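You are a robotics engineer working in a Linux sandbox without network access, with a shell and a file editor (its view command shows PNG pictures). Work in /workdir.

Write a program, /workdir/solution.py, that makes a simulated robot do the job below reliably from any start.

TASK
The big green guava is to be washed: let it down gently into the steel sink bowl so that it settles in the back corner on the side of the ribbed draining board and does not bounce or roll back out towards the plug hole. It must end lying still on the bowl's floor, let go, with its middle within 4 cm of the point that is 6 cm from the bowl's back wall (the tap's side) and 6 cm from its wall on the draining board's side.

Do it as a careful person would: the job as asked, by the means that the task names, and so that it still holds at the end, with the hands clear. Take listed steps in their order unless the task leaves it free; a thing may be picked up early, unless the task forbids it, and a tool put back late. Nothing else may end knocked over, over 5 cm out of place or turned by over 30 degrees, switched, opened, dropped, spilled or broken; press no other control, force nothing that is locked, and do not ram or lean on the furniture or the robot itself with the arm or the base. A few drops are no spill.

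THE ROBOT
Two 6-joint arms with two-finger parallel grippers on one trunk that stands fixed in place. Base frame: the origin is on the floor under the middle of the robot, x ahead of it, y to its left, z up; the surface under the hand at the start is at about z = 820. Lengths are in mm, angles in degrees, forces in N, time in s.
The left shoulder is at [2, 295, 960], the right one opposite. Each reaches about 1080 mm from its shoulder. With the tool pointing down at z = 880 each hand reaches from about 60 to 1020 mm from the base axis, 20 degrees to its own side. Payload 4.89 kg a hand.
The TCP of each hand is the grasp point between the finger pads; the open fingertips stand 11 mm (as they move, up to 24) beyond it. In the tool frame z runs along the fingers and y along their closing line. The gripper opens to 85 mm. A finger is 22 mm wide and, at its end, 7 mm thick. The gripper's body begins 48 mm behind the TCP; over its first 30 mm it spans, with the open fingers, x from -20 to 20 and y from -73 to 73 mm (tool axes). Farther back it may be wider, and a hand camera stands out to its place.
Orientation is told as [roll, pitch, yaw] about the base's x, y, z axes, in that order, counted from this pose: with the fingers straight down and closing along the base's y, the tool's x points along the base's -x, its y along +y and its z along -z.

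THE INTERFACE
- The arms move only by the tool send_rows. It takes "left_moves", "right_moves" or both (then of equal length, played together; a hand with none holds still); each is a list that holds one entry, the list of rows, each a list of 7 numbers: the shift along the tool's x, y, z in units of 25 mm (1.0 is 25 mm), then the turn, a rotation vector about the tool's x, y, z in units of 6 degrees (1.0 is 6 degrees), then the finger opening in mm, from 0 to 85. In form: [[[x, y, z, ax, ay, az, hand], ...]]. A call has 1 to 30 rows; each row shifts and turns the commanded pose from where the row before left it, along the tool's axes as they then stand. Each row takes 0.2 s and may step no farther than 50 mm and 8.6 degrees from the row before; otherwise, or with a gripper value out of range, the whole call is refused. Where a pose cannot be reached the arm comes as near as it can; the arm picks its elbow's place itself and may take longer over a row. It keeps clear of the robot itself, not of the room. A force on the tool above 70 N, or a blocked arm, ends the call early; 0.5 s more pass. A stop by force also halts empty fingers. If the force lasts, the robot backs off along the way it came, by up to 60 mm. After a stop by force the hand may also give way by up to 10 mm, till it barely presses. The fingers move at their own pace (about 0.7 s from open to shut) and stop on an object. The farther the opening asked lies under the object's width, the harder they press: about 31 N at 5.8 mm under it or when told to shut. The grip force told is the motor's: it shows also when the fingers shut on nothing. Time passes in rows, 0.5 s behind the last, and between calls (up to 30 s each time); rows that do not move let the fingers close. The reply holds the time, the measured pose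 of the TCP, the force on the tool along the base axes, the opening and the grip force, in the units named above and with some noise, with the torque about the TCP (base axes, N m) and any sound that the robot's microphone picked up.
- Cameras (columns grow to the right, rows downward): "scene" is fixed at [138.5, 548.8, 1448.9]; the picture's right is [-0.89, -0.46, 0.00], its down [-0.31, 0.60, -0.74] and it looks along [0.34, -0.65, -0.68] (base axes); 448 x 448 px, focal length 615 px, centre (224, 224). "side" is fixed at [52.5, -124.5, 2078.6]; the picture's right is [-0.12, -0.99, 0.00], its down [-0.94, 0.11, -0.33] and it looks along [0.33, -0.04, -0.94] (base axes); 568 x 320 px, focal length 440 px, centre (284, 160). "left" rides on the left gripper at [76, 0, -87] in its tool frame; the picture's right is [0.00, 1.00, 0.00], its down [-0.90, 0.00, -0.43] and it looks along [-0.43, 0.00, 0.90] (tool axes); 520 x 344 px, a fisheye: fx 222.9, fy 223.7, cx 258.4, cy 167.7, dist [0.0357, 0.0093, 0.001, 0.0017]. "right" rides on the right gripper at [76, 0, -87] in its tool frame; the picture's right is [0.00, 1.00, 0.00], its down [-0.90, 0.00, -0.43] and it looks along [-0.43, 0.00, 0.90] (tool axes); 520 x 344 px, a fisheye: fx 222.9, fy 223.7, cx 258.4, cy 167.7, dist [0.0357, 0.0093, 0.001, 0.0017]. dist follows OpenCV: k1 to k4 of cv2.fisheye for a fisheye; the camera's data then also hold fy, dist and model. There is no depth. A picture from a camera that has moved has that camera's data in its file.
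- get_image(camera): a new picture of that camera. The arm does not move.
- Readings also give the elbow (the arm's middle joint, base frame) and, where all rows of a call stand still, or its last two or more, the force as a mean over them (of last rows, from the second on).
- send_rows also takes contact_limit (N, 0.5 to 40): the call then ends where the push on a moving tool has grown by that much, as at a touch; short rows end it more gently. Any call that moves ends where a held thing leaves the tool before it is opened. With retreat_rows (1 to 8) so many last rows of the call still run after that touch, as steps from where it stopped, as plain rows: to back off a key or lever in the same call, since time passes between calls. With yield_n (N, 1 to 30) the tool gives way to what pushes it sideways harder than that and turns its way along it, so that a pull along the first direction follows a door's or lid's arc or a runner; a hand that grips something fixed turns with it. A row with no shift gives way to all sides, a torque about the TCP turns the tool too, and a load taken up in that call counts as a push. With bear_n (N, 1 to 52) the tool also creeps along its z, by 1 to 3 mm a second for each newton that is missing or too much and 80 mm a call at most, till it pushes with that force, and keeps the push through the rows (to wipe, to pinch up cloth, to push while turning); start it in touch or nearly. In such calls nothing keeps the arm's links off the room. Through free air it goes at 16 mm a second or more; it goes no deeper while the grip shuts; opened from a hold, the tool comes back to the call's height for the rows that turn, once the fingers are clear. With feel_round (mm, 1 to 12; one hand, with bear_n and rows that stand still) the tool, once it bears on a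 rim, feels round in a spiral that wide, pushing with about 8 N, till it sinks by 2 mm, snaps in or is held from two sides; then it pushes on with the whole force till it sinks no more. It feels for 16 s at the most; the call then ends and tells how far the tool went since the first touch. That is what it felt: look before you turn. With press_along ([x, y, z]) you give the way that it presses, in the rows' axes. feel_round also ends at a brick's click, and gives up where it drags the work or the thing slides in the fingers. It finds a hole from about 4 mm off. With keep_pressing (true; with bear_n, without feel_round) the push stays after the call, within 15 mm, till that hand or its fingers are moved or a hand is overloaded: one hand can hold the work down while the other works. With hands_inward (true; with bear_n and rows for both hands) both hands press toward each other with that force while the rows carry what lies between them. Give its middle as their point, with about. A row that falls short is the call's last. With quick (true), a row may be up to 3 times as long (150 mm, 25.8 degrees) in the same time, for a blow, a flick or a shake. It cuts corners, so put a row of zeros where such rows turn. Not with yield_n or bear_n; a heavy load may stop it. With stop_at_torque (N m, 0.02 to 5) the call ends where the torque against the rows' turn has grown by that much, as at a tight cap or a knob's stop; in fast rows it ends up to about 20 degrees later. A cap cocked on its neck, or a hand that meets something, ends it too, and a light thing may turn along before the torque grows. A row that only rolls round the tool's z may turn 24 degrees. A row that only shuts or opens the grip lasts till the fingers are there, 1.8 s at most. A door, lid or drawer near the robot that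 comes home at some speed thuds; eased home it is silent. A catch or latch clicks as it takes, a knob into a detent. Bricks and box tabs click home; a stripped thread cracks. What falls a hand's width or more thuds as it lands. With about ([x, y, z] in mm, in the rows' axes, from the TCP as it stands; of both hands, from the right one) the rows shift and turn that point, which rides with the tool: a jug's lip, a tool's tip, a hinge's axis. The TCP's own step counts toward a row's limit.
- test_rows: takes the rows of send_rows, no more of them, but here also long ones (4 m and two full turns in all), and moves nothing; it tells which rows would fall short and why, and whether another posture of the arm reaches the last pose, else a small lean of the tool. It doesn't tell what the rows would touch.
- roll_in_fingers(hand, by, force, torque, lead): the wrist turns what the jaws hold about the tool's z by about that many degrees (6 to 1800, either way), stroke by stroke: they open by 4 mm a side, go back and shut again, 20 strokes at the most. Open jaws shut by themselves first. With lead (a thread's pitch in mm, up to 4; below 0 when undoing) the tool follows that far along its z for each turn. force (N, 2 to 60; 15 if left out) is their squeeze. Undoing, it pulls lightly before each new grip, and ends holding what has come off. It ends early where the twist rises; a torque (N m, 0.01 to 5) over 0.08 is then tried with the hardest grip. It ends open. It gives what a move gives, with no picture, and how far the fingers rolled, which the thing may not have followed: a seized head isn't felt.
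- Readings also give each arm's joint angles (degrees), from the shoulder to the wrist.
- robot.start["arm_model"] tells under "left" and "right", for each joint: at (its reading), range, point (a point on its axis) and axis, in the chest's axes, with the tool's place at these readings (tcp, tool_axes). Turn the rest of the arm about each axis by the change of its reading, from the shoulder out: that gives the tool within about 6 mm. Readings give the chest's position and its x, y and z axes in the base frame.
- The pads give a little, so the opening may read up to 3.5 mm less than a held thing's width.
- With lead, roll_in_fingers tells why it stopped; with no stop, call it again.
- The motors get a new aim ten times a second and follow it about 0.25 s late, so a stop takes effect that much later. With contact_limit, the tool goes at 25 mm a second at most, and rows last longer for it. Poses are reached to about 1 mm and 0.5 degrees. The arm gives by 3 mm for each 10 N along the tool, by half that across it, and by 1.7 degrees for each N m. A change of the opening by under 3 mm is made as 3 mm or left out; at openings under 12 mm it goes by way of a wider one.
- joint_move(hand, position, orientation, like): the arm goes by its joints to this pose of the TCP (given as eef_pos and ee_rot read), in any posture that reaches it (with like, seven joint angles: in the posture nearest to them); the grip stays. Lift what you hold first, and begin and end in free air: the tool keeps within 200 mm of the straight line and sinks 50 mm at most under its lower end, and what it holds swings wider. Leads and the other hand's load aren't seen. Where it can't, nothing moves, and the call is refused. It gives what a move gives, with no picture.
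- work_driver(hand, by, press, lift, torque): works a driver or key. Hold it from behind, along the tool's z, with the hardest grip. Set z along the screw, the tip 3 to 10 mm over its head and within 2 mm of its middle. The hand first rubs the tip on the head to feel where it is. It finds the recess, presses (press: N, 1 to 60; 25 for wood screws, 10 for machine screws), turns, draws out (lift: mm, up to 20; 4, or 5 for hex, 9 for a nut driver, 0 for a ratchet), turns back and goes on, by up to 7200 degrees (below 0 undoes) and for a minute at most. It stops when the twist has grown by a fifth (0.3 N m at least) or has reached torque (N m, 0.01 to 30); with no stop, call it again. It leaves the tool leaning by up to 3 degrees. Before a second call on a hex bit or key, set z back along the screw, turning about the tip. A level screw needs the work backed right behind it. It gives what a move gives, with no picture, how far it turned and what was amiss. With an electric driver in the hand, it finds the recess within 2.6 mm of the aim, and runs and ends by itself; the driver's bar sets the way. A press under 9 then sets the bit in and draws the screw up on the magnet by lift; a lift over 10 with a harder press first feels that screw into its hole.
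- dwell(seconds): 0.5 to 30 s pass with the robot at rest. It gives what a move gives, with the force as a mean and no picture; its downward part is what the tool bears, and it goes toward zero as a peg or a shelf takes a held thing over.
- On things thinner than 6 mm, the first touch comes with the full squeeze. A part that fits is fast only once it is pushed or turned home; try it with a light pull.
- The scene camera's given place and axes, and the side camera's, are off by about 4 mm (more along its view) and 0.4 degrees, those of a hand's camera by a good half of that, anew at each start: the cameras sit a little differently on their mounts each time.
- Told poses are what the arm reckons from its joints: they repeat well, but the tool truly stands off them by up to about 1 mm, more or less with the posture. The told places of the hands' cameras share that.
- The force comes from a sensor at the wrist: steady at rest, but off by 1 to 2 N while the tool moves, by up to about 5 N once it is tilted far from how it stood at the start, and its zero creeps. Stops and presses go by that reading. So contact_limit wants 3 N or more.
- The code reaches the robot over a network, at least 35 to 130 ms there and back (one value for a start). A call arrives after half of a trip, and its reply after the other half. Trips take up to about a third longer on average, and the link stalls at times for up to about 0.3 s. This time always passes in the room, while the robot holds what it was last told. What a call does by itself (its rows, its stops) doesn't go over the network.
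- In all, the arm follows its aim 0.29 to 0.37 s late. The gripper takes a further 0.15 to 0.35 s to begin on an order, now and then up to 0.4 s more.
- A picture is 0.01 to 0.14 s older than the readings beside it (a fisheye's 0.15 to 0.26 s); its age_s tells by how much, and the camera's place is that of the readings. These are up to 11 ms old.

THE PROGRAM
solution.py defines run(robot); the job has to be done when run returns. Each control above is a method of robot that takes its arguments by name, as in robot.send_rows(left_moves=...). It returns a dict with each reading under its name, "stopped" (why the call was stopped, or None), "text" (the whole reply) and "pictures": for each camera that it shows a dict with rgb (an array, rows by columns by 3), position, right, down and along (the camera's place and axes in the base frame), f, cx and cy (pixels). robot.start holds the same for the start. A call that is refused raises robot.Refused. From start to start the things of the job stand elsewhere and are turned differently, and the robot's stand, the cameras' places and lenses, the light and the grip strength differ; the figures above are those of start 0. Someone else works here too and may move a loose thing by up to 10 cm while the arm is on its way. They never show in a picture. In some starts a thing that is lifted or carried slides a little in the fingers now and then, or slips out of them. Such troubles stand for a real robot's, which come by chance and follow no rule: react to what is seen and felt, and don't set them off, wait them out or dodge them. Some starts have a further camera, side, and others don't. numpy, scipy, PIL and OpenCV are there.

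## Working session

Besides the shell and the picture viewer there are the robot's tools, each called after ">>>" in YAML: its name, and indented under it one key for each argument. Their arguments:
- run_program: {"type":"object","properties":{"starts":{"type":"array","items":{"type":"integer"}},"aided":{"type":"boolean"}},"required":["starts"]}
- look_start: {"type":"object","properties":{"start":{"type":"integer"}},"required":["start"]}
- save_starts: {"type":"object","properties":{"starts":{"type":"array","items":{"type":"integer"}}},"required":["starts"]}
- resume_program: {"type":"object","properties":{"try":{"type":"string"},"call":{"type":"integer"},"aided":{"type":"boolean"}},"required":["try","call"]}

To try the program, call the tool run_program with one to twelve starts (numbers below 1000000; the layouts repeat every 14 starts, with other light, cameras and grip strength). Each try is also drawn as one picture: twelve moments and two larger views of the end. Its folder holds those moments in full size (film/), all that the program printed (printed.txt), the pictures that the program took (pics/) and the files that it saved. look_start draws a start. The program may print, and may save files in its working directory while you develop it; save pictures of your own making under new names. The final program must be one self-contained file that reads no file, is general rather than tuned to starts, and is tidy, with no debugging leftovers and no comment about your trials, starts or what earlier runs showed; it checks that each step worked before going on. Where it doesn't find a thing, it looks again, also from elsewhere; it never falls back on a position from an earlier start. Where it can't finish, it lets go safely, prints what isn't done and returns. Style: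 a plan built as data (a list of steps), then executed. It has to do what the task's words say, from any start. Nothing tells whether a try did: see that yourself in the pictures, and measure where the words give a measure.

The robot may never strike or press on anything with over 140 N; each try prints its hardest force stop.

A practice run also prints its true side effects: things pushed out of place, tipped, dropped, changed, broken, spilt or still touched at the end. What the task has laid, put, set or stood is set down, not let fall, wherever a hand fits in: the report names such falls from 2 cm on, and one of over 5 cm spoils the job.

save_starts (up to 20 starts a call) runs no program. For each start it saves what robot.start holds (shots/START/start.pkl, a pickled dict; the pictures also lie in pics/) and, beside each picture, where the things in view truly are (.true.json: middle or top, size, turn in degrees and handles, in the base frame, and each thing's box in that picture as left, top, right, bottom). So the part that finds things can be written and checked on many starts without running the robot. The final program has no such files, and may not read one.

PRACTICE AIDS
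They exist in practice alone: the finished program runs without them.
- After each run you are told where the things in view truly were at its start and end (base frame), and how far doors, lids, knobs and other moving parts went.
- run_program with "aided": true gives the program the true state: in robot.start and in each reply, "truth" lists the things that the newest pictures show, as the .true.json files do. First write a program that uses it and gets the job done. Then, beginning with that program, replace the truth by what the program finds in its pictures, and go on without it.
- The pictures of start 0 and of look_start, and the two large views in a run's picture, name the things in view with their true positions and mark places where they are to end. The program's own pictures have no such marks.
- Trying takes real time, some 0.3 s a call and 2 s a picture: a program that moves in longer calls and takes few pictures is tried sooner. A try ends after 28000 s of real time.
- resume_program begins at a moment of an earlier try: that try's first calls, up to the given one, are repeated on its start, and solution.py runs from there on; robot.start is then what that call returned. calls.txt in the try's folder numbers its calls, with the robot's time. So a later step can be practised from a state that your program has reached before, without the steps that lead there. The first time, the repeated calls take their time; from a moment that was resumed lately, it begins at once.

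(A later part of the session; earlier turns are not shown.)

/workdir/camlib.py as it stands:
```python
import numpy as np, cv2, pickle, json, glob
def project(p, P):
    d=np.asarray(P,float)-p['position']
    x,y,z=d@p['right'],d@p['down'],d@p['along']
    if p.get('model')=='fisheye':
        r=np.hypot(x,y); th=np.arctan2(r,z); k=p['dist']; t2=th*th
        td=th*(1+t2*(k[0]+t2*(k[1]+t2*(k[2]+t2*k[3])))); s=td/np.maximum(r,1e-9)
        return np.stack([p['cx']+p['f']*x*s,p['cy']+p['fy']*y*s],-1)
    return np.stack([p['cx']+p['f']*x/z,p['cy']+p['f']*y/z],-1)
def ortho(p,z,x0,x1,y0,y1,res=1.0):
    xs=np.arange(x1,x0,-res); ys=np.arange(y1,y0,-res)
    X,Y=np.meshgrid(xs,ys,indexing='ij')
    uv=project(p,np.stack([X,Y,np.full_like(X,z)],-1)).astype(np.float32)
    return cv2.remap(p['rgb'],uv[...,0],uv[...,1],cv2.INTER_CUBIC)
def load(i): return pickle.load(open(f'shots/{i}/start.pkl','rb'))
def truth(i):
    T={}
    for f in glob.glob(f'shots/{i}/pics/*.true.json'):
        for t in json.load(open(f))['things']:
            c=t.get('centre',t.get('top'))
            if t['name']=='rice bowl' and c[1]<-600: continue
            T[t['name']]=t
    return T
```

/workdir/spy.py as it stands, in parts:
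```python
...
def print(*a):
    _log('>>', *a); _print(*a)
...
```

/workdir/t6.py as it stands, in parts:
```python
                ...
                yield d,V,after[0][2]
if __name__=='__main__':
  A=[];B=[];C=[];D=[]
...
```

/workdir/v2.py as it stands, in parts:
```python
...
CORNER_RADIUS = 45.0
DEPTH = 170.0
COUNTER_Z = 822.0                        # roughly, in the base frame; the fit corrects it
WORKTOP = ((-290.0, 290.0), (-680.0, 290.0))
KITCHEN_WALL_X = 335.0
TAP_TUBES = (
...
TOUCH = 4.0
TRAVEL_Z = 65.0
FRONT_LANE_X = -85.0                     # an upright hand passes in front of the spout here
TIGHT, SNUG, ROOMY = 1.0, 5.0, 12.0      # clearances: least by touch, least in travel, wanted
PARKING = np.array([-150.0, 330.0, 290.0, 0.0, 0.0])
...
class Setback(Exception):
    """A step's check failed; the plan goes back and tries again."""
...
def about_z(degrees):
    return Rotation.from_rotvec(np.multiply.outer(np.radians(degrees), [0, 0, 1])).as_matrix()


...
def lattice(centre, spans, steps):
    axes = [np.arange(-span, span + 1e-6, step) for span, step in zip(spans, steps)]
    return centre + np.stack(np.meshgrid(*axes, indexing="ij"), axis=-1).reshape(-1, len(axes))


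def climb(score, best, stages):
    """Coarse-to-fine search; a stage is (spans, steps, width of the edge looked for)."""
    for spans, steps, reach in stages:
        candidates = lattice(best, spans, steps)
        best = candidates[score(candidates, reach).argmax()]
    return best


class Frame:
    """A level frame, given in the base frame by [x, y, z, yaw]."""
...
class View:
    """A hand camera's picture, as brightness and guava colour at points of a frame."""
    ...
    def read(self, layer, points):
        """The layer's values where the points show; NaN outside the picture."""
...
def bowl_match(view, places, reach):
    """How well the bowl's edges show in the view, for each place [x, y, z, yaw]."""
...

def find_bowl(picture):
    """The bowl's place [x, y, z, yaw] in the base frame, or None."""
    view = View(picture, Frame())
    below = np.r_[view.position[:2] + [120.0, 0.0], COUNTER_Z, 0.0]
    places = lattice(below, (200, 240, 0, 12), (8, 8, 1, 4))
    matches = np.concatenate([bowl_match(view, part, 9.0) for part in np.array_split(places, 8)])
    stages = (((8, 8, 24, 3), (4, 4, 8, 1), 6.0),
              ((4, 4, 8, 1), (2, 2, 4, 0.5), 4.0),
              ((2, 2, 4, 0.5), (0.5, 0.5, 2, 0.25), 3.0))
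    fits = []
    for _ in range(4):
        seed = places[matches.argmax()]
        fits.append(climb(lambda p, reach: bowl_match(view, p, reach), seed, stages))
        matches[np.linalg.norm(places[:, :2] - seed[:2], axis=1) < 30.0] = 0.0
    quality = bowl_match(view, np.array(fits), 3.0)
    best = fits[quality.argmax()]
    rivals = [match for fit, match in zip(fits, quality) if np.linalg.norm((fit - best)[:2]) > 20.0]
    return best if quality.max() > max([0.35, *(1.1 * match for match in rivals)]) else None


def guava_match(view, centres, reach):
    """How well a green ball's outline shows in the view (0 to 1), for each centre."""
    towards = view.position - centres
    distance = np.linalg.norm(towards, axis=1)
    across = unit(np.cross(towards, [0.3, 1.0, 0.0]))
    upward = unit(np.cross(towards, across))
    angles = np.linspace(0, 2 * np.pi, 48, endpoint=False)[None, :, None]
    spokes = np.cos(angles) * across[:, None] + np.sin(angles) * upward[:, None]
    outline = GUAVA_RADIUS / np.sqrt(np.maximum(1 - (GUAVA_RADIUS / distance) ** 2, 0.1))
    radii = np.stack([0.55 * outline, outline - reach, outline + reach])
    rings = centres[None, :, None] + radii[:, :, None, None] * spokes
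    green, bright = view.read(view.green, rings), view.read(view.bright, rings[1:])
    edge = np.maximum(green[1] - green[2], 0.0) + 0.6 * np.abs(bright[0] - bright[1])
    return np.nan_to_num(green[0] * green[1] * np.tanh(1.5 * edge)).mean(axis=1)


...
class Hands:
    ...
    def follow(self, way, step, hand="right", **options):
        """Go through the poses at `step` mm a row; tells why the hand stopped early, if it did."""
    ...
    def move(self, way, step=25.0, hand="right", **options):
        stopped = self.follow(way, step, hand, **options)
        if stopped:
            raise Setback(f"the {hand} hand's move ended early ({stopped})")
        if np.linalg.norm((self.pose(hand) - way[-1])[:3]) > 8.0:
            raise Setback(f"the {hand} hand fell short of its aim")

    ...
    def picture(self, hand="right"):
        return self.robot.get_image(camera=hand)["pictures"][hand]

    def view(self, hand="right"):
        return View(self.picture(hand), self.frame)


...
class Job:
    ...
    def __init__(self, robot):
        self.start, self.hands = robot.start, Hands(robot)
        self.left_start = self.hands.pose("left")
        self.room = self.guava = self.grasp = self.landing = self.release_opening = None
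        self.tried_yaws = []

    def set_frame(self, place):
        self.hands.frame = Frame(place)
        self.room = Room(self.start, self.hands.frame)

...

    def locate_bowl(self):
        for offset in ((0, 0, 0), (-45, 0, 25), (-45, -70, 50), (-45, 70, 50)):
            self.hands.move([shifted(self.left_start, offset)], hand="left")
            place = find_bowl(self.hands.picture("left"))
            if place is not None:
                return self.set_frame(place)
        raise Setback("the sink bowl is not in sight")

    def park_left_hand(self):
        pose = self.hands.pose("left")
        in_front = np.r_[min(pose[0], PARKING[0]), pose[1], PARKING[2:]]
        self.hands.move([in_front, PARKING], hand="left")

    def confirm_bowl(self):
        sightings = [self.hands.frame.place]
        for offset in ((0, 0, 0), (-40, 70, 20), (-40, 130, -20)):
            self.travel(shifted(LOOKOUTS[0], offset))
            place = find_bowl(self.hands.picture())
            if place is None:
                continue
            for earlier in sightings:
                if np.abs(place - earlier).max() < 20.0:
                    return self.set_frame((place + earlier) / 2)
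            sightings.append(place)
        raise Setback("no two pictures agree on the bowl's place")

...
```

View /workdir/a.png

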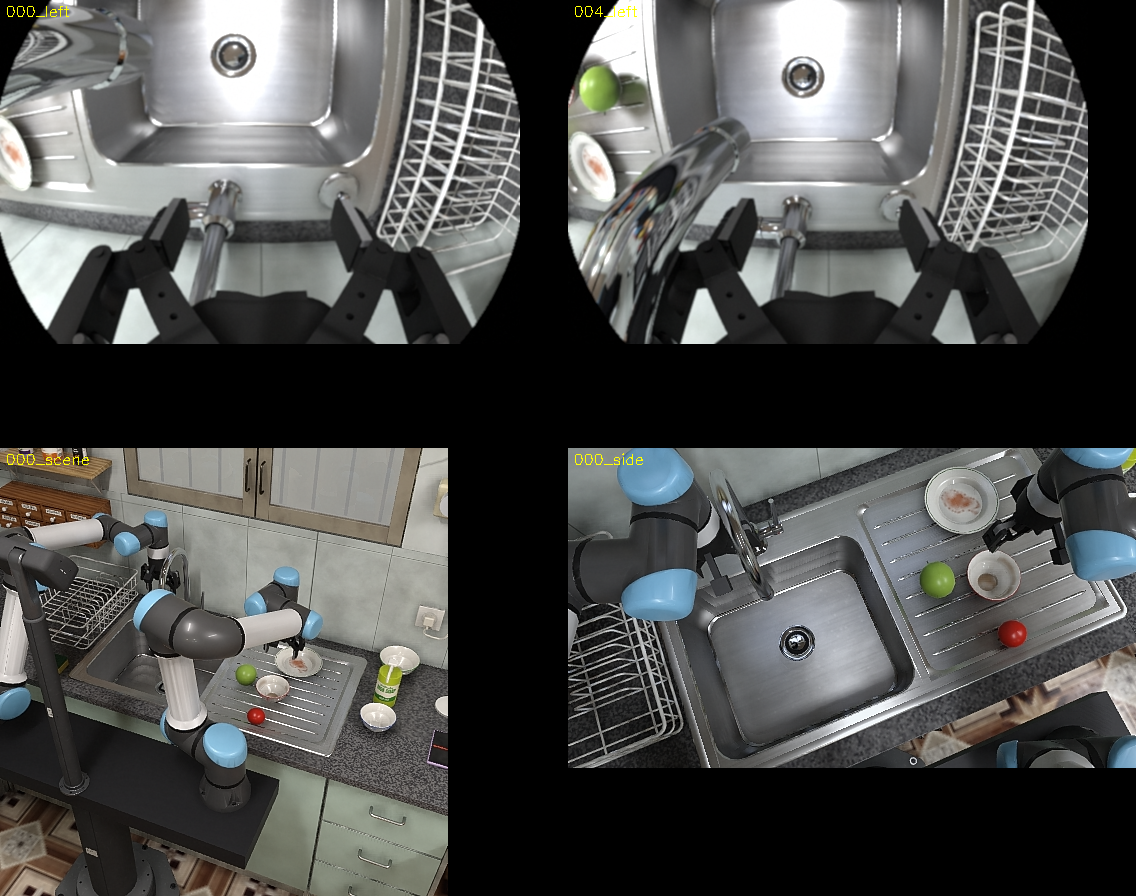

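>>> save_starts:
  starts: [1000,1001,1002,1003,1004,1005,1006,1007,1008,1009,1010,1011,1012,1013,1014,1015,1016,1017,1018,1019]

```text
shots/1000: start.pkl, pics/000_scene.true.json, pics/000_right.true.json, pics/000_left.true.json, pics/000_side.true.json
shots/1001: start.pkl, pics/000_scene.true.json, pics/000_right.true.json, pics/000_left.true.json, pics/000_side.true.json
shots/1002: start.pkl, pics/000_scene.true.json, pics/000_right.true.json, pics/000_left.true.json, pics/000_side.true.json
shots/1003: start.pkl, pics/000_scene.true.json, pics/000_right.true.json, pics/000_left.true.json, pics/000_side.true.json
shots/1004: start.pkl, pics/000_scene.true.json, pics/000_right.true.json, pics/000_left.true.json, pics/000_side.true.json
shots/1005: start.pkl, pics/000_scene.true.json, pics/000_right.true.json, pics/000_left.true.json, pics/000_side.true.json
shots/1006: start.pkl, pics/000_scene.true.json, pics/000_right.true.json, pics/000_left.true.json, pics/000_side.true.json
shots/1007: start.pkl, pics/000_scene.true.json, pics/000_right.true.json, pics/000_left.true.json, pics/000_side.true.json
shots/1008: start.pkl, pics/000_scene.true.json, pics/000_right.true.json, pics/000_left.true.json, pics/000_side.true.json
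shots/1009: start.pkl, pics/000_scene.true.json, pics/000_right.true.json, pics/000_left.true.json, pics/000_side.true.json
shots/1010: start.pkl, pics/000_scene.true.json, pics/000_right.true.json, pics/000_left.true.json, pics/000_side.true.json
shots/1011: start.pkl, pics/000_scene.true.json, pics/000_right.true.json, pics/000_left.true.json, pics/000_side.true.json
shots/1012: start.pkl, pics/000_scene.true.json, pics/000_right.true.json, pics/000_left.true.json, pics/000_side.true.json
shots/1013: start.pkl, pics/000_scene.true.json, pics/000_right.true.json, pics/000_left.true.json, pics/000_side.true.json
shots/1014: start.pkl, pics/000_scene.true.json, pics/000_right.true.json, pics/000_left.true.json, pics/000_side.true.json
shots/1015: start.pkl, pics/000_scene.true.json, pics/000_right.true.json, pics/000_left.true.json, pics/000_side.true.json
shots/1016: start.pkl, pics/000_scene.true.json, pics/000_right.true.json, pics/000_left.true.json, pics/000_side.true.json
shots/1017: start.pkl, pics/000_scene.true.json, pics/000_right.true.json, pics/000_left.true.json, pics/000_side.true.json
shots/1018: start.pkl, pics/000_scene.true.json, pics/000_right.true.json, pics/000_left.true.json, pics/000_side.true.json
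shots/1019: start.pkl, pics/000_scene.true.json, pics/000_right.true.json, pics/000_left.true.json, pics/000_side.true.json
```

>>> save_starts:
  starts: [1020,1021,1022,1023,1024,1025,1026,1027,1028,1029,1030,1031,1032,1033,1034,1035,1036,1037,1038,1039]

```text
shots/1020: start.pkl, pics/000_scene.true.json, pics/000_right.true.json, pics/000_left.true.json, pics/000_side.true.json
shots/1021: start.pkl, pics/000_scene.true.json, pics/000_right.true.json, pics/000_left.true.json, pics/000_side.true.json
shots/1022: start.pkl, pics/000_scene.true.json, pics/000_right.true.json, pics/000_left.true.json, pics/000_side.true.json
shots/1023: start.pkl, pics/000_scene.true.json, pics/000_right.true.json, pics/000_left.true.json, pics/000_side.true.json
shots/1024: start.pkl, pics/000_scene.true.json, pics/000_right.true.json, pics/000_left.true.json, pics/000_side.true.json
shots/1025: start.pkl, pics/000_scene.true.json, pics/000_right.true.json, pics/000_left.true.json, pics/000_side.true.json
shots/1026: start.pkl, pics/000_scene.true.json, pics/000_right.true.json, pics/000_left.true.json, pics/000_side.true.json
shots/1027: start.pkl, pics/000_scene.true.json, pics/000_right.true.json, pics/000_left.true.json, pics/000_side.true.json
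shots/1028: start.pkl, pics/000_scene.true.json, pics/000_right.true.json, pics/000_left.true.json, pics/000_side.true.json
shots/1029: start.pkl, pics/000_scene.true.json, pics/000_right.true.json, pics/000_left.true.json, pics/000_side.true.json
shots/1030: start.pkl, pics/000_scene.true.json, pics/000_right.true.json, pics/000_left.true.json, pics/000_side.true.json
shots/1031: start.pkl, pics/000_scene.true.json, pics/000_right.true.json, pics/000_left.true.json, pics/000_side.true.json
shots/1032: start.pkl, pics/000_scene.true.json, pics/000_right.true.json, pics/000_left.true.json, pics/000_side.true.json
shots/1033: start.pkl, pics/000_scene.true.json, pics/000_right.true.json, pics/000_left.true.json, pics/000_side.true.json
shots/1034: start.pkl, pics/000_scene.true.json, pics/000_right.true.json, pics/000_left.true.json, pics/000_side.true.json
shots/1035: start.pkl, pics/000_scene.true.json, pics/000_right.true.json, pics/000_left.true.json, pics/000_side.true.json
shots/1036: start.pkl, pics/000_scene.true.json, pics/000_right.true.json, pics/000_left.true.json, pics/000_side.true.json
shots/1037: start.pkl, pics/000_scene.true.json, pics/000_right.true.json, pics/000_left.true.json, pics/000_side.true.json
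shots/1038: start.pkl, pics/000_scene.true.json, pics/000_right.true.json, pics/000_left.true.json, pics/000_side.true.json
shots/1039: start.pkl, pics/000_scene.true.json, pics/000_right.true.json, pics/000_left.true.json, pics/000_side.true.json
```

>>> save_starts:
  starts: [1040,1041,1042,1043,1044,1045,1046,1047,1048,1049,1050,1051,1052,1053,1054,1055,1056,1057,1058,1059]

```text
shots/1040: start.pkl, pics/000_scene.true.json, pics/000_right.true.json, pics/000_left.true.json, pics/000_side.true.json
shots/1041: start.pkl, pics/000_scene.true.json, pics/000_right.true.json, pics/000_left.true.json, pics/000_side.true.json
shots/1042: start.pkl, pics/000_scene.true.json, pics/000_right.true.json, pics/000_left.true.json, pics/000_side.true.json
shots/1043: start.pkl, pics/000_scene.true.json, pics/000_right.true.json, pics/000_left.true.json, pics/000_side.true.json
shots/1044: start.pkl, pics/000_scene.true.json, pics/000_right.true.json, pics/000_left.true.json, pics/000_side.true.json
shots/1045: start.pkl, pics/000_scene.true.json, pics/000_right.true.json, pics/000_left.true.json, pics/000_side.true.json
shots/1046: start.pkl, pics/000_scene.true.json, pics/000_right.true.json, pics/000_left.true.json, pics/000_side.true.json
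shots/1047: start.pkl, pics/000_scene.true.json, pics/000_right.true.json, pics/000_left.true.json, pics/000_side.true.json
shots/1048: start.pkl, pics/000_scene.true.json, pics/000_right.true.json, pics/000_left.true.json, pics/000_side.true.json
shots/1049: start.pkl, pics/000_scene.true.json, pics/000_right.true.json, pics/000_left.true.json, pics/000_side.true.json
shots/1050: start.pkl, pics/000_scene.true.json, pics/000_right.true.json, pics/000_left.true.json, pics/000_side.true.json
shots/1051: start.pkl, pics/000_scene.true.json, pics/000_right.true.json, pics/000_left.true.json, pics/000_side.true.json
shots/1052: start.pkl, pics/000_scene.true.json, pics/000_right.true.json, pics/000_left.true.json, pics/000_side.true.json
shots/1053: start.pkl, pics/000_scene.true.json, pics/000_right.true.json, pics/000_left.true.json, pics/000_side.true.json
shots/1054: start.pkl, pics/000_scene.true.json, pics/000_right.true.json, pics/000_left.true.json, pics/000_side.true.json
shots/1055: start.pkl, pics/000_scene.true.json, pics/000_right.true.json, pics/000_left.true.json, pics/000_side.true.json
shots/1056: start.pkl, pics/000_scene.true.json, pics/000_right.true.json, pics/000_left.true.json, pics/000_side.true.json
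shots/1057: start.pkl, pics/000_scene.true.json, pics/000_right.true.json, pics/000_left.true.json, pics/000_side.true.json
shots/1058: start.pkl, pics/000_scene.true.json, pics/000_right.true.json, pics/000_left.true.json, pics/000_side.true.json
shots/1059: start.pkl, pics/000_scene.true.json, pics/000_right.true.json, pics/000_left.true.json, pics/000_side.true.json
```

>>> save_starts:
  starts: [1060,1061,1062,1063,1064,1065,1066,1067,1068,1069,1070,1071,1072,1073,1074,1075,1076,1077,1078,1079]

```text
shots/1060: start.pkl, pics/000_scene.true.json, pics/000_right.true.json, pics/000_left.true.json, pics/000_side.true.json
shots/1061: start.pkl, pics/000_scene.true.json, pics/000_right.true.json, pics/000_left.true.json, pics/000_side.true.json
shots/1062: start.pkl, pics/000_scene.true.json, pics/000_right.true.json, pics/000_left.true.json, pics/000_side.true.json
shots/1063: start.pkl, pics/000_scene.true.json, pics/000_right.true.json, pics/000_left.true.json, pics/000_side.true.json
shots/1064: start.pkl, pics/000_scene.true.json, pics/000_right.true.json, pics/000_left.true.json, pics/000_side.true.json
shots/1065: start.pkl, pics/000_scene.true.json, pics/000_right.true.json, pics/000_left.true.json, pics/000_side.true.json
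shots/1066: start.pkl, pics/000_scene.true.json, pics/000_right.true.json, pics/000_left.true.json, pics/000_side.true.json
shots/1067: start.pkl, pics/000_scene.true.json, pics/000_right.true.json, pics/000_left.true.json, pics/000_side.true.json
shots/1068: start.pkl, pics/000_scene.true.json, pics/000_right.true.json, pics/000_left.true.json, pics/000_side.true.json
shots/1069: start.pkl, pics/000_scene.true.json, pics/000_right.true.json, pics/000_left.true.json, pics/000_side.true.json
shots/1070: start.pkl, pics/000_scene.true.json, pics/000_right.true.json, pics/000_left.true.json, pics/000_side.true.json
shots/1071: start.pkl, pics/000_scene.true.json, pics/000_right.true.json, pics/000_left.true.json, pics/000_side.true.json
shots/1072: start.pkl, pics/000_scene.true.json, pics/000_right.true.json, pics/000_left.true.json, pics/000_side.true.json
shots/1073: start.pkl, pics/000_scene.true.json, pics/000_right.true.json, pics/000_left.true.json, pics/000_side.true.json
shots/1074: start.pkl, pics/000_scene.true.json, pics/000_right.true.json, pics/000_left.true.json, pics/000_side.true.json
shots/1075: start.pkl, pics/000_scene.true.json, pics/000_right.true.json, pics/000_left.true.json, pics/000_side.true.json
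shots/1076: start.pkl, pics/000_scene.true.json, pics/000_right.true.json, pics/000_left.true.json, pics/000_side.true.json
shots/1077: start.pkl, pics/000_scene.true.json, pics/000_right.true.json, pics/000_left.true.json, pics/000_side.true.json
shots/1078: start.pkl, pics/000_scene.true.json, pics/000_right.true.json, pics/000_left.true.json, pics/000_side.true.json
shots/1079: start.pkl, pics/000_scene.true.json, pics/000_right.true.json, pics/000_left.true.json, pics/000_side.true.json
```

>>> save_starts:
  starts: [1080,1081,1082,1083,1084,1085,1086,1087,1088,1089,1090,1091,1092,1093,1094,1095,1096,1097,1098,1099]

```text
shots/1080: start.pkl, pics/000_scene.true.json, pics/000_right.true.json, pics/000_left.true.json, pics/000_side.true.json
shots/1081: start.pkl, pics/000_scene.true.json, pics/000_right.true.json, pics/000_left.true.json, pics/000_side.true.json
shots/1082: start.pkl, pics/000_scene.true.json, pics/000_right.true.json, pics/000_left.true.json, pics/000_side.true.json
shots/1083: start.pkl, pics/000_scene.true.json, pics/000_right.true.json, pics/000_left.true.json, pics/000_side.true.json
shots/1084: start.pkl, pics/000_scene.true.json, pics/000_right.true.json, pics/000_left.true.json, pics/000_side.true.json
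shots/1085: start.pkl, pics/000_scene.true.json, pics/000_right.true.json, pics/000_left.true.json, pics/000_side.true.json
shots/1086: start.pkl, pics/000_scene.true.json, pics/000_right.true.json, pics/000_left.true.json
shots/1087: start.pkl, pics/000_scene.true.json, pics/000_right.true.json, pics/000_left.true.json, pics/000_side.true.json
shots/1088: start.pkl, pics/000_scene.true.json, pics/000_right.true.json, pics/000_left.true.json, pics/000_side.true.json
shots/1089: start.pkl, pics/000_scene.true.json, pics/000_right.true.json, pics/000_left.true.json, pics/000_side.true.json
shots/1090: start.pkl, pics/000_scene.true.json, pics/000_right.true.json, pics/000_left.true.json, pics/000_side.true.json
shots/1091: start.pkl, pics/000_scene.true.json, pics/000_right.true.json, pics/000_left.true.json, pics/000_side.true.json
shots/1092: start.pkl, pics/000_scene.true.json, pics/000_right.true.json, pics/000_left.true.json, pics/000_side.true.json
shots/1093: start.pkl, pics/000_scene.true.json, pics/000_right.true.json, pics/000_left.true.json, pics/000_side.true.json
shots/1094: start.pkl, pics/000_scene.true.json, pics/000_right.true.json, pics/000_left.true.json, pics/000_side.true.json
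shots/1095: start.pkl, pics/000_scene.true.json, pics/000_right.true.json, pics/000_left.true.json, pics/000_side.true.json
shots/1096: start.pkl, pics/000_scene.true.json, pics/000_right.true.json, pics/000_left.true.json, pics/000_side.true.json
shots/1097: start.pkl, pics/000_scene.true.json, pics/000_right.true.json, pics/000_left.true.json, pics/000_side.true.json
shots/1098: start.pkl, pics/000_scene.true.json, pics/000_right.true.json, pics/000_left.true.json, pics/000_side.true.json
shots/1099: start.pkl, pics/000_scene.true.json, pics/000_right.true.json, pics/000_left.true.json, pics/000_side.true.json
```

```bash
cd /workdir; cat > survey.py <<'EOF'
from camlib import *
import os, matplotlib
EOF
python3 - <<'EOF'
from camlib import *
import os
np.set_printoptions(precision=0, suppress=True, linewidth=200)
L=[];R=[];ids=[];C=[];G=[];LB=[]
for i in sorted(int(x) for x in os.listdir('shots')):
    s=load(i); T=truth(i); c=np.r_[T['sink bowl inside']['top'][:2],822]
    L.append(np.array(s['left_eef_pos'])-c); R.append(np.array(s['right_eef_pos'])-c); ids.append(i); C.append(c); LB.append(s['left_eef_pos'])
    G.append(np.array(T['guava']['centre'])-c if 'guava' in T else [np.nan]*3)
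    if np.abs(s['left_ee_rot']).max()>1 or np.abs(s['right_ee_rot']).max()>1: print('rot',i,s['left_ee_rot'],s['right_ee_rot'])
    if abs(T['tap spout']['centre'][1]-c[1])>3: print('spout',i,T['tap spout'])
L,R,C,G=map(np.array,(L,R,C,G))
print(len(ids)); print('L',L.min(0),L.max(0)); print('R',R.min(0),R.max(0)); print('G',np.nanmin(G,0),np.nanmax(G,0)); print(np.unique(C,axis=0))
for k in np.argsort(-L[:,0])[:25]: print(ids[k],ids[k]%14,C[k][:2],L[k],R[k])
print(np.histogram(L[:,0],bins=np.arange(-160,200,20)))
EOF
```

```text
135
L [-99. -88. 178.] [133.  91. 287.]
R [-138. -638.  177.] [ 154. -375.  284.]
G [-150. -341.   31.] [  99. -270.   31.]
[[510.  20. 822.]
 [510.  21. 822.]
 [510.  70. 822.]
 [510.  71. 822.]
 [510. 120. 822.]
 [510. 121. 822.]
 [560.  20. 822.]
 [560.  21. 822.]
 [560.  70. 822.]
 [560.  71. 822.]
 [560. 120. 822.]
 [560. 121. 822.]]
111 13 [510.  21.] [133.  51. 191.] [ -16. -451.  180.]
1079 1 [510.  71.] [107. -64. 178.] [  85. -540.  269.]
1060 10 [560. 120.] [104.  68. 182.] [ -60. -375.  247.]
1086 8 [560. 121.] [ 96.  91. 248.] [  48. -455.  187.]
1015 7 [510.  70.] [ 47.  -4. 286.] [  20. -438.  252.]
1089 11 [510.  71.] [ 46.  -0. 286.] [  56. -624.  205.]
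1019 11 [510.  71.] [ 46.   2. 287.] [  42. -557.  184.]
1022 0 [510.  71.] [ 45.   6. 287.] [  52. -575.  234.]
1036 0 [510.  71.] [ 45.   4. 286.] [  26. -478.  231.]
1047 11 [510.  71.] [ 45.  11. 286.] [ -17. -508.  218.]
1092 0 [510.  71.] [ 43.  20. 285.] [ -69. -520.  229.]
1069 5 [560.  20.] [  1. -37. 229.] [ -29. -451.  254.]
1027 5 [560.  21.] [  0. -40. 242.] [-123. -474.  256.]
1028 6 [560.  21.] [  0. -33. 262.] [  18. -495.  179.]
1042 6 [560.  20.] [  0. -29. 249.] [  58. -490.  265.]
20 6 [560.  21.] [  0. -31. 244.] [-105. -409.  246.]
1084 6 [560.  21.] [  0.  -2. 251.] [ -49. -471.  192.]
1014 6 [560.  21.] [  0. -35. 199.] [ -44. -493.  272.]
1070 6 [560.  21.] [ -0. -44. 230.] [ -61. -523.  194.]
1087 9 [560.  70.] [ -0. -34. 270.] [  89. -478.  195.]
1090 12 [560.  71.] [ -2. -18. 232.] [  93. -518.  225.]
1055 5 [560.  21.] [ -2.  36. 214.] [ -85. -407.  241.]
1098 6 [560.  21.] [ -3.  38. 268.] [  52. -539.  214.]
33 5 [560.  21.] [ -3.  44. 249.] [ -75. -541.  209.]
1097 5 [560.  21.] [ -3.  44. 219.] [-105. -467.  275.]
(array([ 0,  0,  0, 12,  0, 15, 59, 31,  7,  0,  7,  0,  1,  2,  1,  0,  0]), array([-160, -140, -120, -100,  -80,  -60,  -40,  -20,    0,   20,   40,   60,   80,  100,  120,  140,  160,  180]))
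```

```bash
cd /workdir; nproc; cat > t8.py <<'EOF'
import sys, os, v2 as S
from camlib import *
from multiprocessing import Pool
np.set_printoptions(precision=1, suppress=True, linewidth=200)
class V(S.View):
    def __init__(self,p,frame):
        self.pin = p.get('model')!='fisheye'
        if self.pin: p=dict(p,fy=p['f'],dist=[62/2835,17/315,2/15,1/3][::-1])
        super().__init__(p,frame)
def find(views, around):
    def match(p,reach): return sum(S.bowl_match(v,p,reach) for v in views)/len(views)
    places = S.lattice(np.r_[around, S.COUNTER_Z, 0.0], (224, 224, 0, 12), (8, 8, 1, 4))
    matches = np.concatenate([match(part, 9.0) for part in np.array_split(places, 8)])
    stages = (((8, 8, 24, 3), (4, 4, 8, 1), 6.0),((4, 4, 8, 1), (2, 2, 4, 0.5), 4.0),((2, 2, 4, 0.5), (0.5, 0.5, 2, 0.25), 3.0))
    fits = []
    for _ in range(4):
        seed = places[matches.argmax()]
        fits.append(S.climb(match, seed, stages))
        matches[np.linalg.norm(places[:, :2] - seed[:2], axis=1) < 30.0] = 0.0
    q = match(np.array(fits), 3.0); best = fits[q.argmax()]
    rivals = [m for f, m in zip(fits, q) if np.linalg.norm((f - best)[:2]) > 20.0]
    return best, q.max(), q.max()/max(rivals+[1e-3])
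SETS=[('left',),('left','right'),('left','right','scene'),('left','right','scene','side')]
def one(i):
    cv2.setNumThreads(1)
    s=load(i); T=truth(i); c=np.r_[T['sink bowl inside']['top'][:2],822,0]
    vs={k:V(p,S.Frame()) for k,p in s['pictures'].items()}
    out=[]
    for names in SETS:
        b,q,r=find([vs[n] for n in names if n in vs], s['left_eef_pos'][:2]); out.append(np.r_[b-c,q,r])
    return np.array(out)
if __name__=='__main__':
    ids=sorted(int(x) for x in os.listdir('shots'))
    print({k:(v if k!='rgb' else 0) for k,v in load(0)['pictures']['scene'].items()})
    res=np.array(Pool(os.cpu_count()).map(one,ids)); np.save('t8.npy',res)
    for k,names in enumerate(SETS):
        r=res[:,k]; bad=np.linalg.norm(r[:,:2],axis=1)>12
        print(names,'wrong',[(ids[j],r[j].round(2).tolist()) for j in np.flatnonzero(bad)])
        g=r[~bad]; print('   max err',np.abs(g[:,:4]).max(0),'std',g[:,:4].std(0),'q',np.sort(g[:,4])[:5].round(2).tolist(),'ratio',np.sort(g[:,5])[:6].round(2).tolist())
        for i in (111,1079,1060,1086,1015,1092): print('      ',i,r[ids.index(i)].round(2).tolist())
EOF
time OMP_NUM_THREADS=1 OPENBLAS_NUM_THREADS=1 python3 t8.py
```

```text
2
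{'position': array([ 138.5,  548.8, 1448.9]), 'right': array([-0.9, -0.5,  0. ]), 'down': array([-0.3,  0.6, -0.7]), 'along': array([ 0.3, -0.7, -0.7]), 'f': 615.4, 'cx': 224.0, 'cy': 224.0, 'age_s': 0.049, 'rgb': 0}
Still running in the background as job /tmp/bash_jobs.1000/591ae315f63d (pid 4731).
```

```bash
cat /tmp/bash_jobs.1000/591ae315f63d/stdout | cut -c1-900; cat /tmp/bash_jobs.1000/591ae315f63d/stderr
```

```text
2
{'position': array([ 138.5,  548.8, 1448.9]), 'right': array([-0.9, -0.5,  0. ]), 'down': array([-0.3,  0.6, -0.7]), 'along': array([ 0.3, -0.7, -0.7]), 'f': 615.4, 'cx': 224.0, 'cy': 224.0, 'age_s': 0.049, 'rgb': 0}
('left',) wrong [(111, [100.6, 193.1, 0.0, 0.0, 0.36, 1.04]), (1060, [143.5, 187.0, 8.0, 0.25, 0.38, 1.05]), (1086, [228.0, 126.5, 10.0, 0.5, 0.35, 1.01])]
   max err [7.7 4.9 8.  0.8] std [2.3 2.1 3.  0.2] q [0.34, 0.37, 0.37, 0.38, 0.39] ratio [1.15, 1.16, 1.17, 1.18, 1.18, 1.18]
       111 [100.6, 193.1, 0.0, 0.0, 0.36, 1.04]
       1079 [2.8, -0.4, -4.0, -0.5, 0.34, 1.18]
       1060 [143.5, 187.0, 8.0, 0.25, 0.38, 1.05]
       1086 [228.0, 126.5, 10.0, 0.5, 0.35, 1.01]
       1015 [-3.7, 2.7, 6.0, -0.5, 0.42, 1.21]
       1092 [-1.9, -3.9, -2.0, -0.25, 0.37, 1.15]
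('left', 'right') wrong [(111, [330.6, 190.6, 4.0, 0.25, 0.24, 1.0])]
   max err [6.3 5.4 8.  0.5] std [2.  2.  2.8 0.3] q [0.26, 0.27, 0.29, 0.29, 0.3] ratio [1.06, 1.12, 1.14, 1.14, 1.15, 1.16]
       111 [330.6, 190.6, 4.0, 0.25, 0.24, 1.0]
       1079 [-0.2, -0.4, -2.0, 0.25, 0.26, 1.22]
       1060 [0.5, -2.5, 0.0, -0.25, 0.37, 1.26]
       1086 [-4.5, 0.0, 2.0, 0.0, 0.29, 1.06]
       1015 [-0.7, 3.2, 4.0, -0.25, 0.34, 1.24]
       1092 [-2.4, -3.9, -2.0, 0.0, 0.31, 1.31]
('left', 'right', 'scene') wrong [(111, [334.6, 26.6, 20.0, 5.5, 0.23, 1.04])]
   max err [ 6.9 11.5 12.   1.2] std [2.4 2.4 3.5 0.3] q [0.27, 0.27, 0.28, 0.29, 0.29] ratio [1.0, 1.04, 1.08, 1.08, 1.1, 1.1]
       111 [334.6, 26.6, 20.0, 5.5, 0.23, 1.04]
       1079 [4.8, -1.9, -6.0, 0.25, 0.29, 1.17]
       1060 [1.0, -2.0, 0.0, -0.5, 0.39, 1.26]
       1086 [-3.5, -1.0, 2.0, 0.0, 0.36, 1.17]
       1015 [-0.7, 1.7, 0.0, 0.0, 0.31, 1.14]
       1092 [0.6, -3.9, 0.0, -0.25, 0.33, 1.24]
('left', 'right', 'scene', 'side') wrong []
   max err [4.9 6.5 8.  1. ] std [1.9 2.1 2.9 0.3] q [0.29, 0.3, 0.3, 0.3, 0.31] ratio [1.06, 1.06, 1.09, 1.09, 1.1, 1.12]
       111 [1.1, -0.4, -4.0, 0.25, 0.3, 1.13]
       1079 [2.3, 0.6, 0.0, -0.25, 0.32, 1.21]
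       1060 [0.5, 0.5, 0.0, -0.5, 0.37, 1.28]
       1086 [-3.5, -1.0, 2.0, 0.0, 0.36, 1.17]
       1015 [-1.7, -0.3, -4.0, 0.0, 0.35, 1.22]
       1092 [0.1, -2.4, -2.0, 0.25, 0.36, 1.34]

real	15m35.900s
user	25m52.697s
sys	3m41.577s
```

```bash
cd /workdir; python3 - <<'EOF'
from camlib import *
tiles=[]
for i in (0,2,8,12,14,111,1079,1060,1086,1015,1092,1033):
    s=load(i); T=truth(i); c=T['sink bowl inside']['top']
    im=ortho(s['pictures']['left'],650,c[0]-50,c[0]+110,c[1]-80,c[1]+80,0.5).copy()
    for d in range(-40,101,20):
        cv2.line(im,(0,int((110-d)*2)),(8,int((110-d)*2)),(255,0,0),1); cv2.putText(im,str(d),(10,int((110-d)*2)+4),0,0.35,(255,0,0))
    for d in range(-60,61,20): cv2.line(im,(int((80-d)*2),0),(int((80-d)*2),8),(255,0,0),1)
    cv2.putText(im,str(i),(250,310),0,0.6,(255,255,0),2)
    tiles.append(im)
im=np.vstack([np.hstack(tiles[k:k+4]) for k in (0,4,8)])
cv2.imwrite('a.png',im[...,::-1])
EOF
```

```text
(no output)
```

View /workdir/a.png

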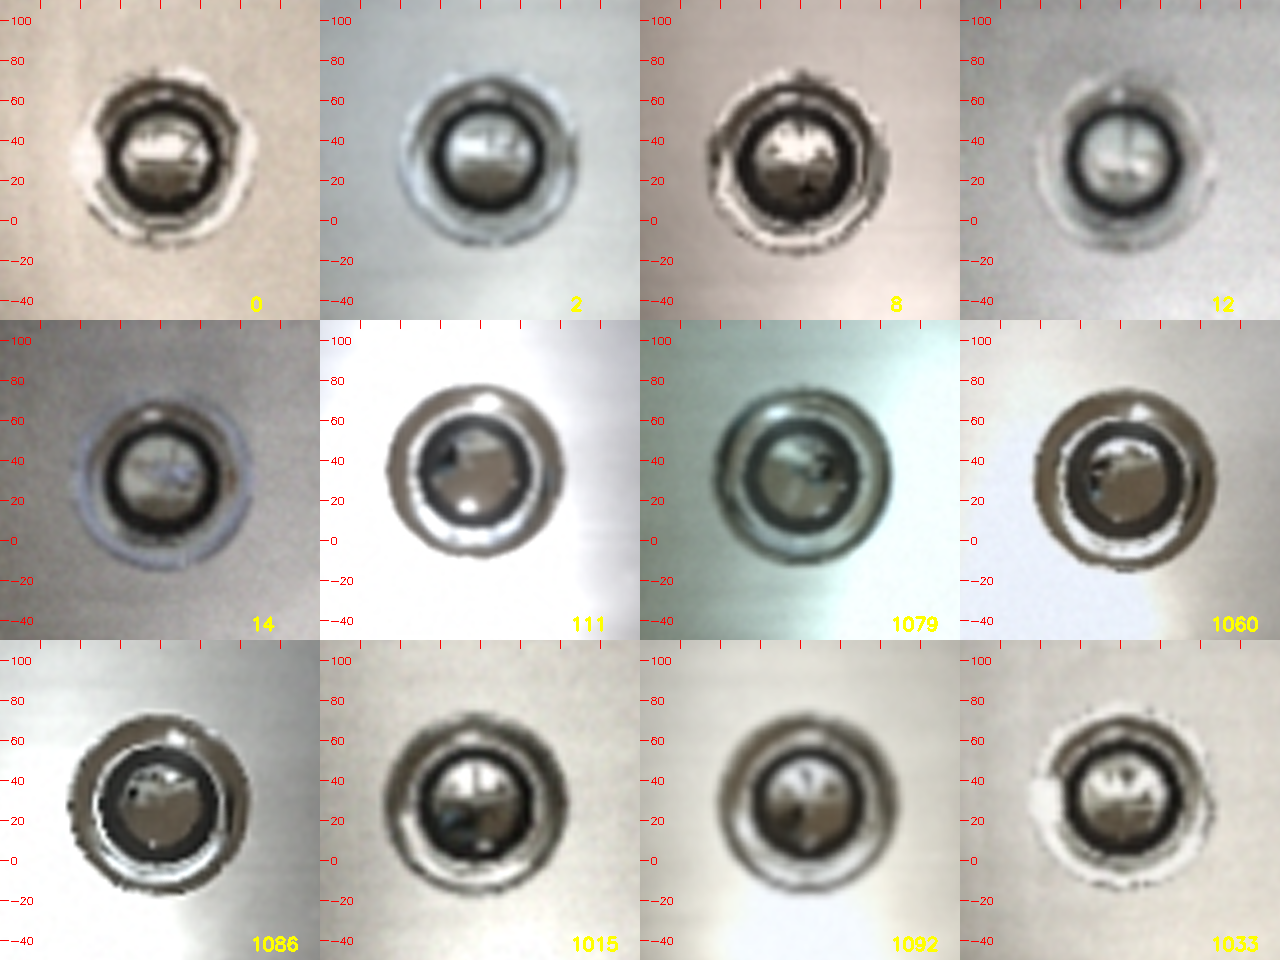

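```bash
cd /workdir; cat > t9.py <<'EOF'
import sys, os, v2 as S
from camlib import *
from multiprocessing import Pool
np.set_printoptions(precision=2, suppress=True, linewidth=200)
def scores(view, centres):
    a=np.linspace(0,2*np.pi,16,endpoint=False); spokes=np.c_[np.cos(a),np.sin(a),0*a]
    pts=centres[None,:,None]+np.array([15.,25.,34.,55.])[:,None,None,None]*spokes
    inner,ring,flange,floor=view.read(view.bright,pts)
    f=lambda x: np.nan_to_num(np.tanh(2*x)).mean(axis=1)
    return np.array([f(np.minimum(flange,floor)-ring), f(np.minimum(np.minimum(flange,floor),inner)-ring),
      np.minimum(f(np.minimum(flange,floor)-ring),f(inner-ring)),
      np.nan_to_num(np.tanh(2*(np.minimum(flange,floor)-ring))).clip(0).mean(1)*np.nan_to_num(np.tanh(2*(inner-ring))).clip(0).mean(1)])
def one(i):
    cv2.setNumThreads(1)
    s=load(i); T=truth(i); c=np.r_[T['sink bowl inside']['top'][:2],652]+[30,0,0]
    v=S.View(s['pictures']['left'],S.Frame())
    C=S.lattice(np.r_[v.position[:2]+[100,0],652],(240,240,0),(3,3,1))
    sc=scores(v,C); d=np.linalg.norm(C-c,axis=1)
    return np.array([[x[d<10].max(),x[d>25].max(),*(C[np.where(d<10,x,-9).argmax()]-c)[:2]] for x in sc])
if __name__=='__main__':
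    ids=sorted(int(x) for x in os.listdir('shots'))
    res=np.array(Pool(2).map(one,ids))
    for k in range(res.shape[1]):
        r=res[:,k]; o=np.argsort(r[:,0]-r[:,1])[:5]
        print(k,'true',np.percentile(r[:,0],[0,5,50]),'rival',np.percentile(r[:,1],[50,95,100]),'off',r[:,2:].mean(0),r[:,2:].std(0),[(ids[j],r[j,:2].round(2).tolist()) for j in o])
EOF
time OMP_NUM_THREADS=1 OPENBLAS_NUM_THREADS=1 python3 t9.py
```

```text
0 true [0.73 0.79 0.89] rival [0.36 0.44 0.49] off [-1.65 -1.32] [2.3 2.4] [(1047, [0.73, 0.44]), (1007, [0.78, 0.42]), (1054, [0.78, 0.42]), (1088, [0.8, 0.43]), (1049, [0.78, 0.41])]
1 true [0.43 0.62 0.8 ] rival [0.07 0.13 0.16] off [-1.   -1.41] [2.42 2.35] [(1047, [0.43, 0.05]), (1019, [0.54, 0.07]), (111, [0.55, 0.06]), (1092, [0.54, 0.03]), (1042, [0.64, 0.09])]
2 true [0.55 0.73 0.86] rival [0.14 0.19 0.23] off [-1.14 -1.36] [2.39 2.36] [(111, [0.55, 0.16]), (1047, [0.59, 0.17]), (1019, [0.68, 0.23]), (1079, [0.7, 0.15]), (1060, [0.73, 0.16])]
3 true [0.44 0.61 0.77] rival [0.06 0.11 0.13] off [-1.16 -1.41] [2.37 2.35] [(1047, [0.44, 0.12]), (1019, [0.54, 0.11]), (111, [0.53, 0.1]), (1092, [0.53, 0.07]), (1070, [0.63, 0.13])]
real	0m15.392s
user	0m25.521s
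sys	0m3.586s
```

```bash
cd /workdir; cp v2.py v2_before_plug.py; python3 - <<'EOF'
s = open('v2.py').read()
def rep(a,b):
    global s
    assert s.count(a)==1, a
    s = s.replace(a,b)
def between(a,b,new):
    global s
    i=s.index(a); j=s.index(b,i); s=s[:i]+new+s[j:]
rep("DEPTH = 170.0\n", "DEPTH = 170.0\nPLUG_HOLE = np.array([30.0, 0.0, -DEPTH])\nPLUG_HOLE_RADII = np.array([25.0, 15.0, 34.0, 55.0])     # dark gap; stopper, flange, floor\n")
between("def find_bowl(picture):", "def guava_match(", '''def plug_hole_match(view, centres):
    """How well the plug hole's dark ring shows in the view (up to 1), for each centre."""
    spokes = about_z(np.arange(0.0, 360.0, 22.5))[:, :, 0]
    rings = centres[None, :, None] + PLUG_HOLE_RADII[:, None, None, None] * spokes
    gap, *beside = view.read(view.bright, rings)
    return np.nan_to_num(np.tanh(2.0 * (np.min(beside, axis=0) - gap))).mean(axis=1)


def find_bowl(picture, near):
    """The bowl's place [x, y, z, yaw] in the base frame, from its plug hole and edges; or None."""
    view = View(picture, Frame())
    centres = lattice(np.r_[near[:2], COUNTER_Z - DEPTH], (300, 300, 0), (3, 3, 1))
    matches = plug_hole_match(view, centres)
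    stages = (((8, 8, 16, 15), (4, 4, 8, 1.5), 6.0),
              ((4, 4, 8, 1), (2, 2, 4, 0.5), 4.0),
              ((2, 2, 4, 0.5), (0.5, 0.5, 2, 0.25), 3.0))
    seed = np.r_[centres[matches.argmax()] - PLUG_HOLE, 0.0]
    place = climb(lambda places, reach: bowl_match(view, places, reach), seed, stages)
    return place if min(matches.max(), bowl_match(view, place[None], 3.0)[0]) > 0.25 else None


''')
rep("FRONT_LANE_X = -85.0                     # an upright hand passes in front of the spout here\n",
"FRONT_LANE_X = -85.0                     # an upright hand passes in front of the spout here\n"
"SIDE_LANE_Y = 120.0                      # and beside it this far to either side\n")
rep("        self.left_start = self.hands.pose(\"left\")\n", "")
between("    def locate_bowl(self):", "    def confirm_bowl(self):", '''    def locate_bowl(self):
        """The left hand may stand close to the tap, so only the right one moves to look again."""
        left, right = self.hands.pose("left"), self.hands.pose()
        place = find_bowl(self.hands.picture("left"), left)
        for back, share in ((0.0, 0.0), (80.0, 0.2), (140.0, 0.35)):
            if place is None:
                home = np.array(self.start["right_eef_pos"])
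                lookout = np.r_[home + [-back, share * (left[1] - home[1]), 0.0], right[3:]]
                self.hands.follow([lookout], 5.0, contact_limit=TOUCH)
                place = find_bowl(self.hands.picture(), left)
        if place is None:
            raise Setback("the sink bowl is not in sight")
        self.set_frame(place)

    def park_left_hand(self):
        """Beside the spout a finger may be under its arch; astride it, the way is straight back."""
        pose = self.hands.pose("left")
        if pose[0] > 10.0 and 40.0 < abs(pose[1]) < SIDE_LANE_Y:
            pose[1] = np.sign(pose[1]) * SIDE_LANE_Y
            self.hands.move([pose], step=4.0, hand="left", contact_limit=TOUCH)
        self.hands.move([np.r_[PARKING[0], pose[1], PARKING[2:]], PARKING], hand="left")

''')
rep("place = find_bowl(self.hands.picture())\n            if place is None:\n                continue", "place = find_bowl(self.hands.picture(), sightings[0])\n            if place is None:\n                continue")
open('v2.py','w').write(s)
EOF
cat > t10.py <<'EOF'
import sys, os, time, v2 as S
from camlib import *
from multiprocessing import Pool
np.set_printoptions(precision=2, suppress=True, linewidth=200)
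def one(i):
    cv2.setNumThreads(1)
    s=load(i); T=truth(i); c=np.r_[T['sink bowl inside']['top'][:2],822,0]; out=[]
    for cam in ('left','right'):
        p=S.find_bowl(s['pictures'][cam], s['left_eef_pos'])
        out.append(np.full(5,np.nan) if p is None else np.r_[p-c,S.bowl_match(S.View(s['pictures'][cam],S.Frame()),p[None],3.0)])
    return out
if __name__=='__main__':
    ids=sorted(int(x) for x in os.listdir('shots'))
    res=np.array(Pool(2).map(one,ids))
    for k in range(2):
        r=res[:,k]; ok=~np.isnan(r[:,0])
        print('none',(~ok).sum(),[ids[j] for j in np.flatnonzero(~ok)][:10],'max',np.abs(r[ok]).max(0),'mean',r[ok].mean(0),'std',r[ok].std(0),'q',np.sort(r[ok,4])[:5])
        for i in (111,1079,1060,1086,1015,1047): print('      ',i,r[ids.index(i)])
EOF
time OMP_NUM_THREADS=1 OPENBLAS_NUM_THREADS=1 python3 t10.py
```

```text
none 0 [] max [7.7  4.9  8.   0.75 0.56] mean [-1.47 -0.95 -1.2  -0.08  0.49] std [2.42 2.07 2.99 0.25 0.04] q [0.3  0.34 0.37 0.37 0.38]
       111 [ 5.1   3.1  -6.   -0.25  0.3 ]
       1079 [ 2.8   0.6  -4.   -0.5   0.34]
       1060 [ 0.5  -1.5   2.   -0.25  0.38]
       1086 [-3.    0.5  -2.   -0.5   0.38]
       1015 [-3.7   2.7   6.   -0.5   0.42]
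       1047 [ 0.3  -1.5  -2.   -0.25  0.37]
none 78 [0, 1, 2, 4, 7, 10, 13, 14, 15, 16] max [ 8.7  27.9  10.    3.5   0.39] mean [-1.03 -7.45 -1.05  0.31  0.29] std [2.68 5.86 3.63 0.78 0.03] q [0.25 0.25 0.25 0.25 0.25]
       111 [ -0.9  -27.9   -2.     1.5    0.26]
       1079 [nan nan nan nan nan]
       1060 [ 1.   -7.5   2.   -0.25  0.37]
       1086 [nan nan nan nan nan]
       1015 [ 0.8 -4.3  0.   0.5  0.3]
       1047 [nan nan nan nan nan]
real	1m12.165s
user	1m57.014s
sys	0m20.367s
```

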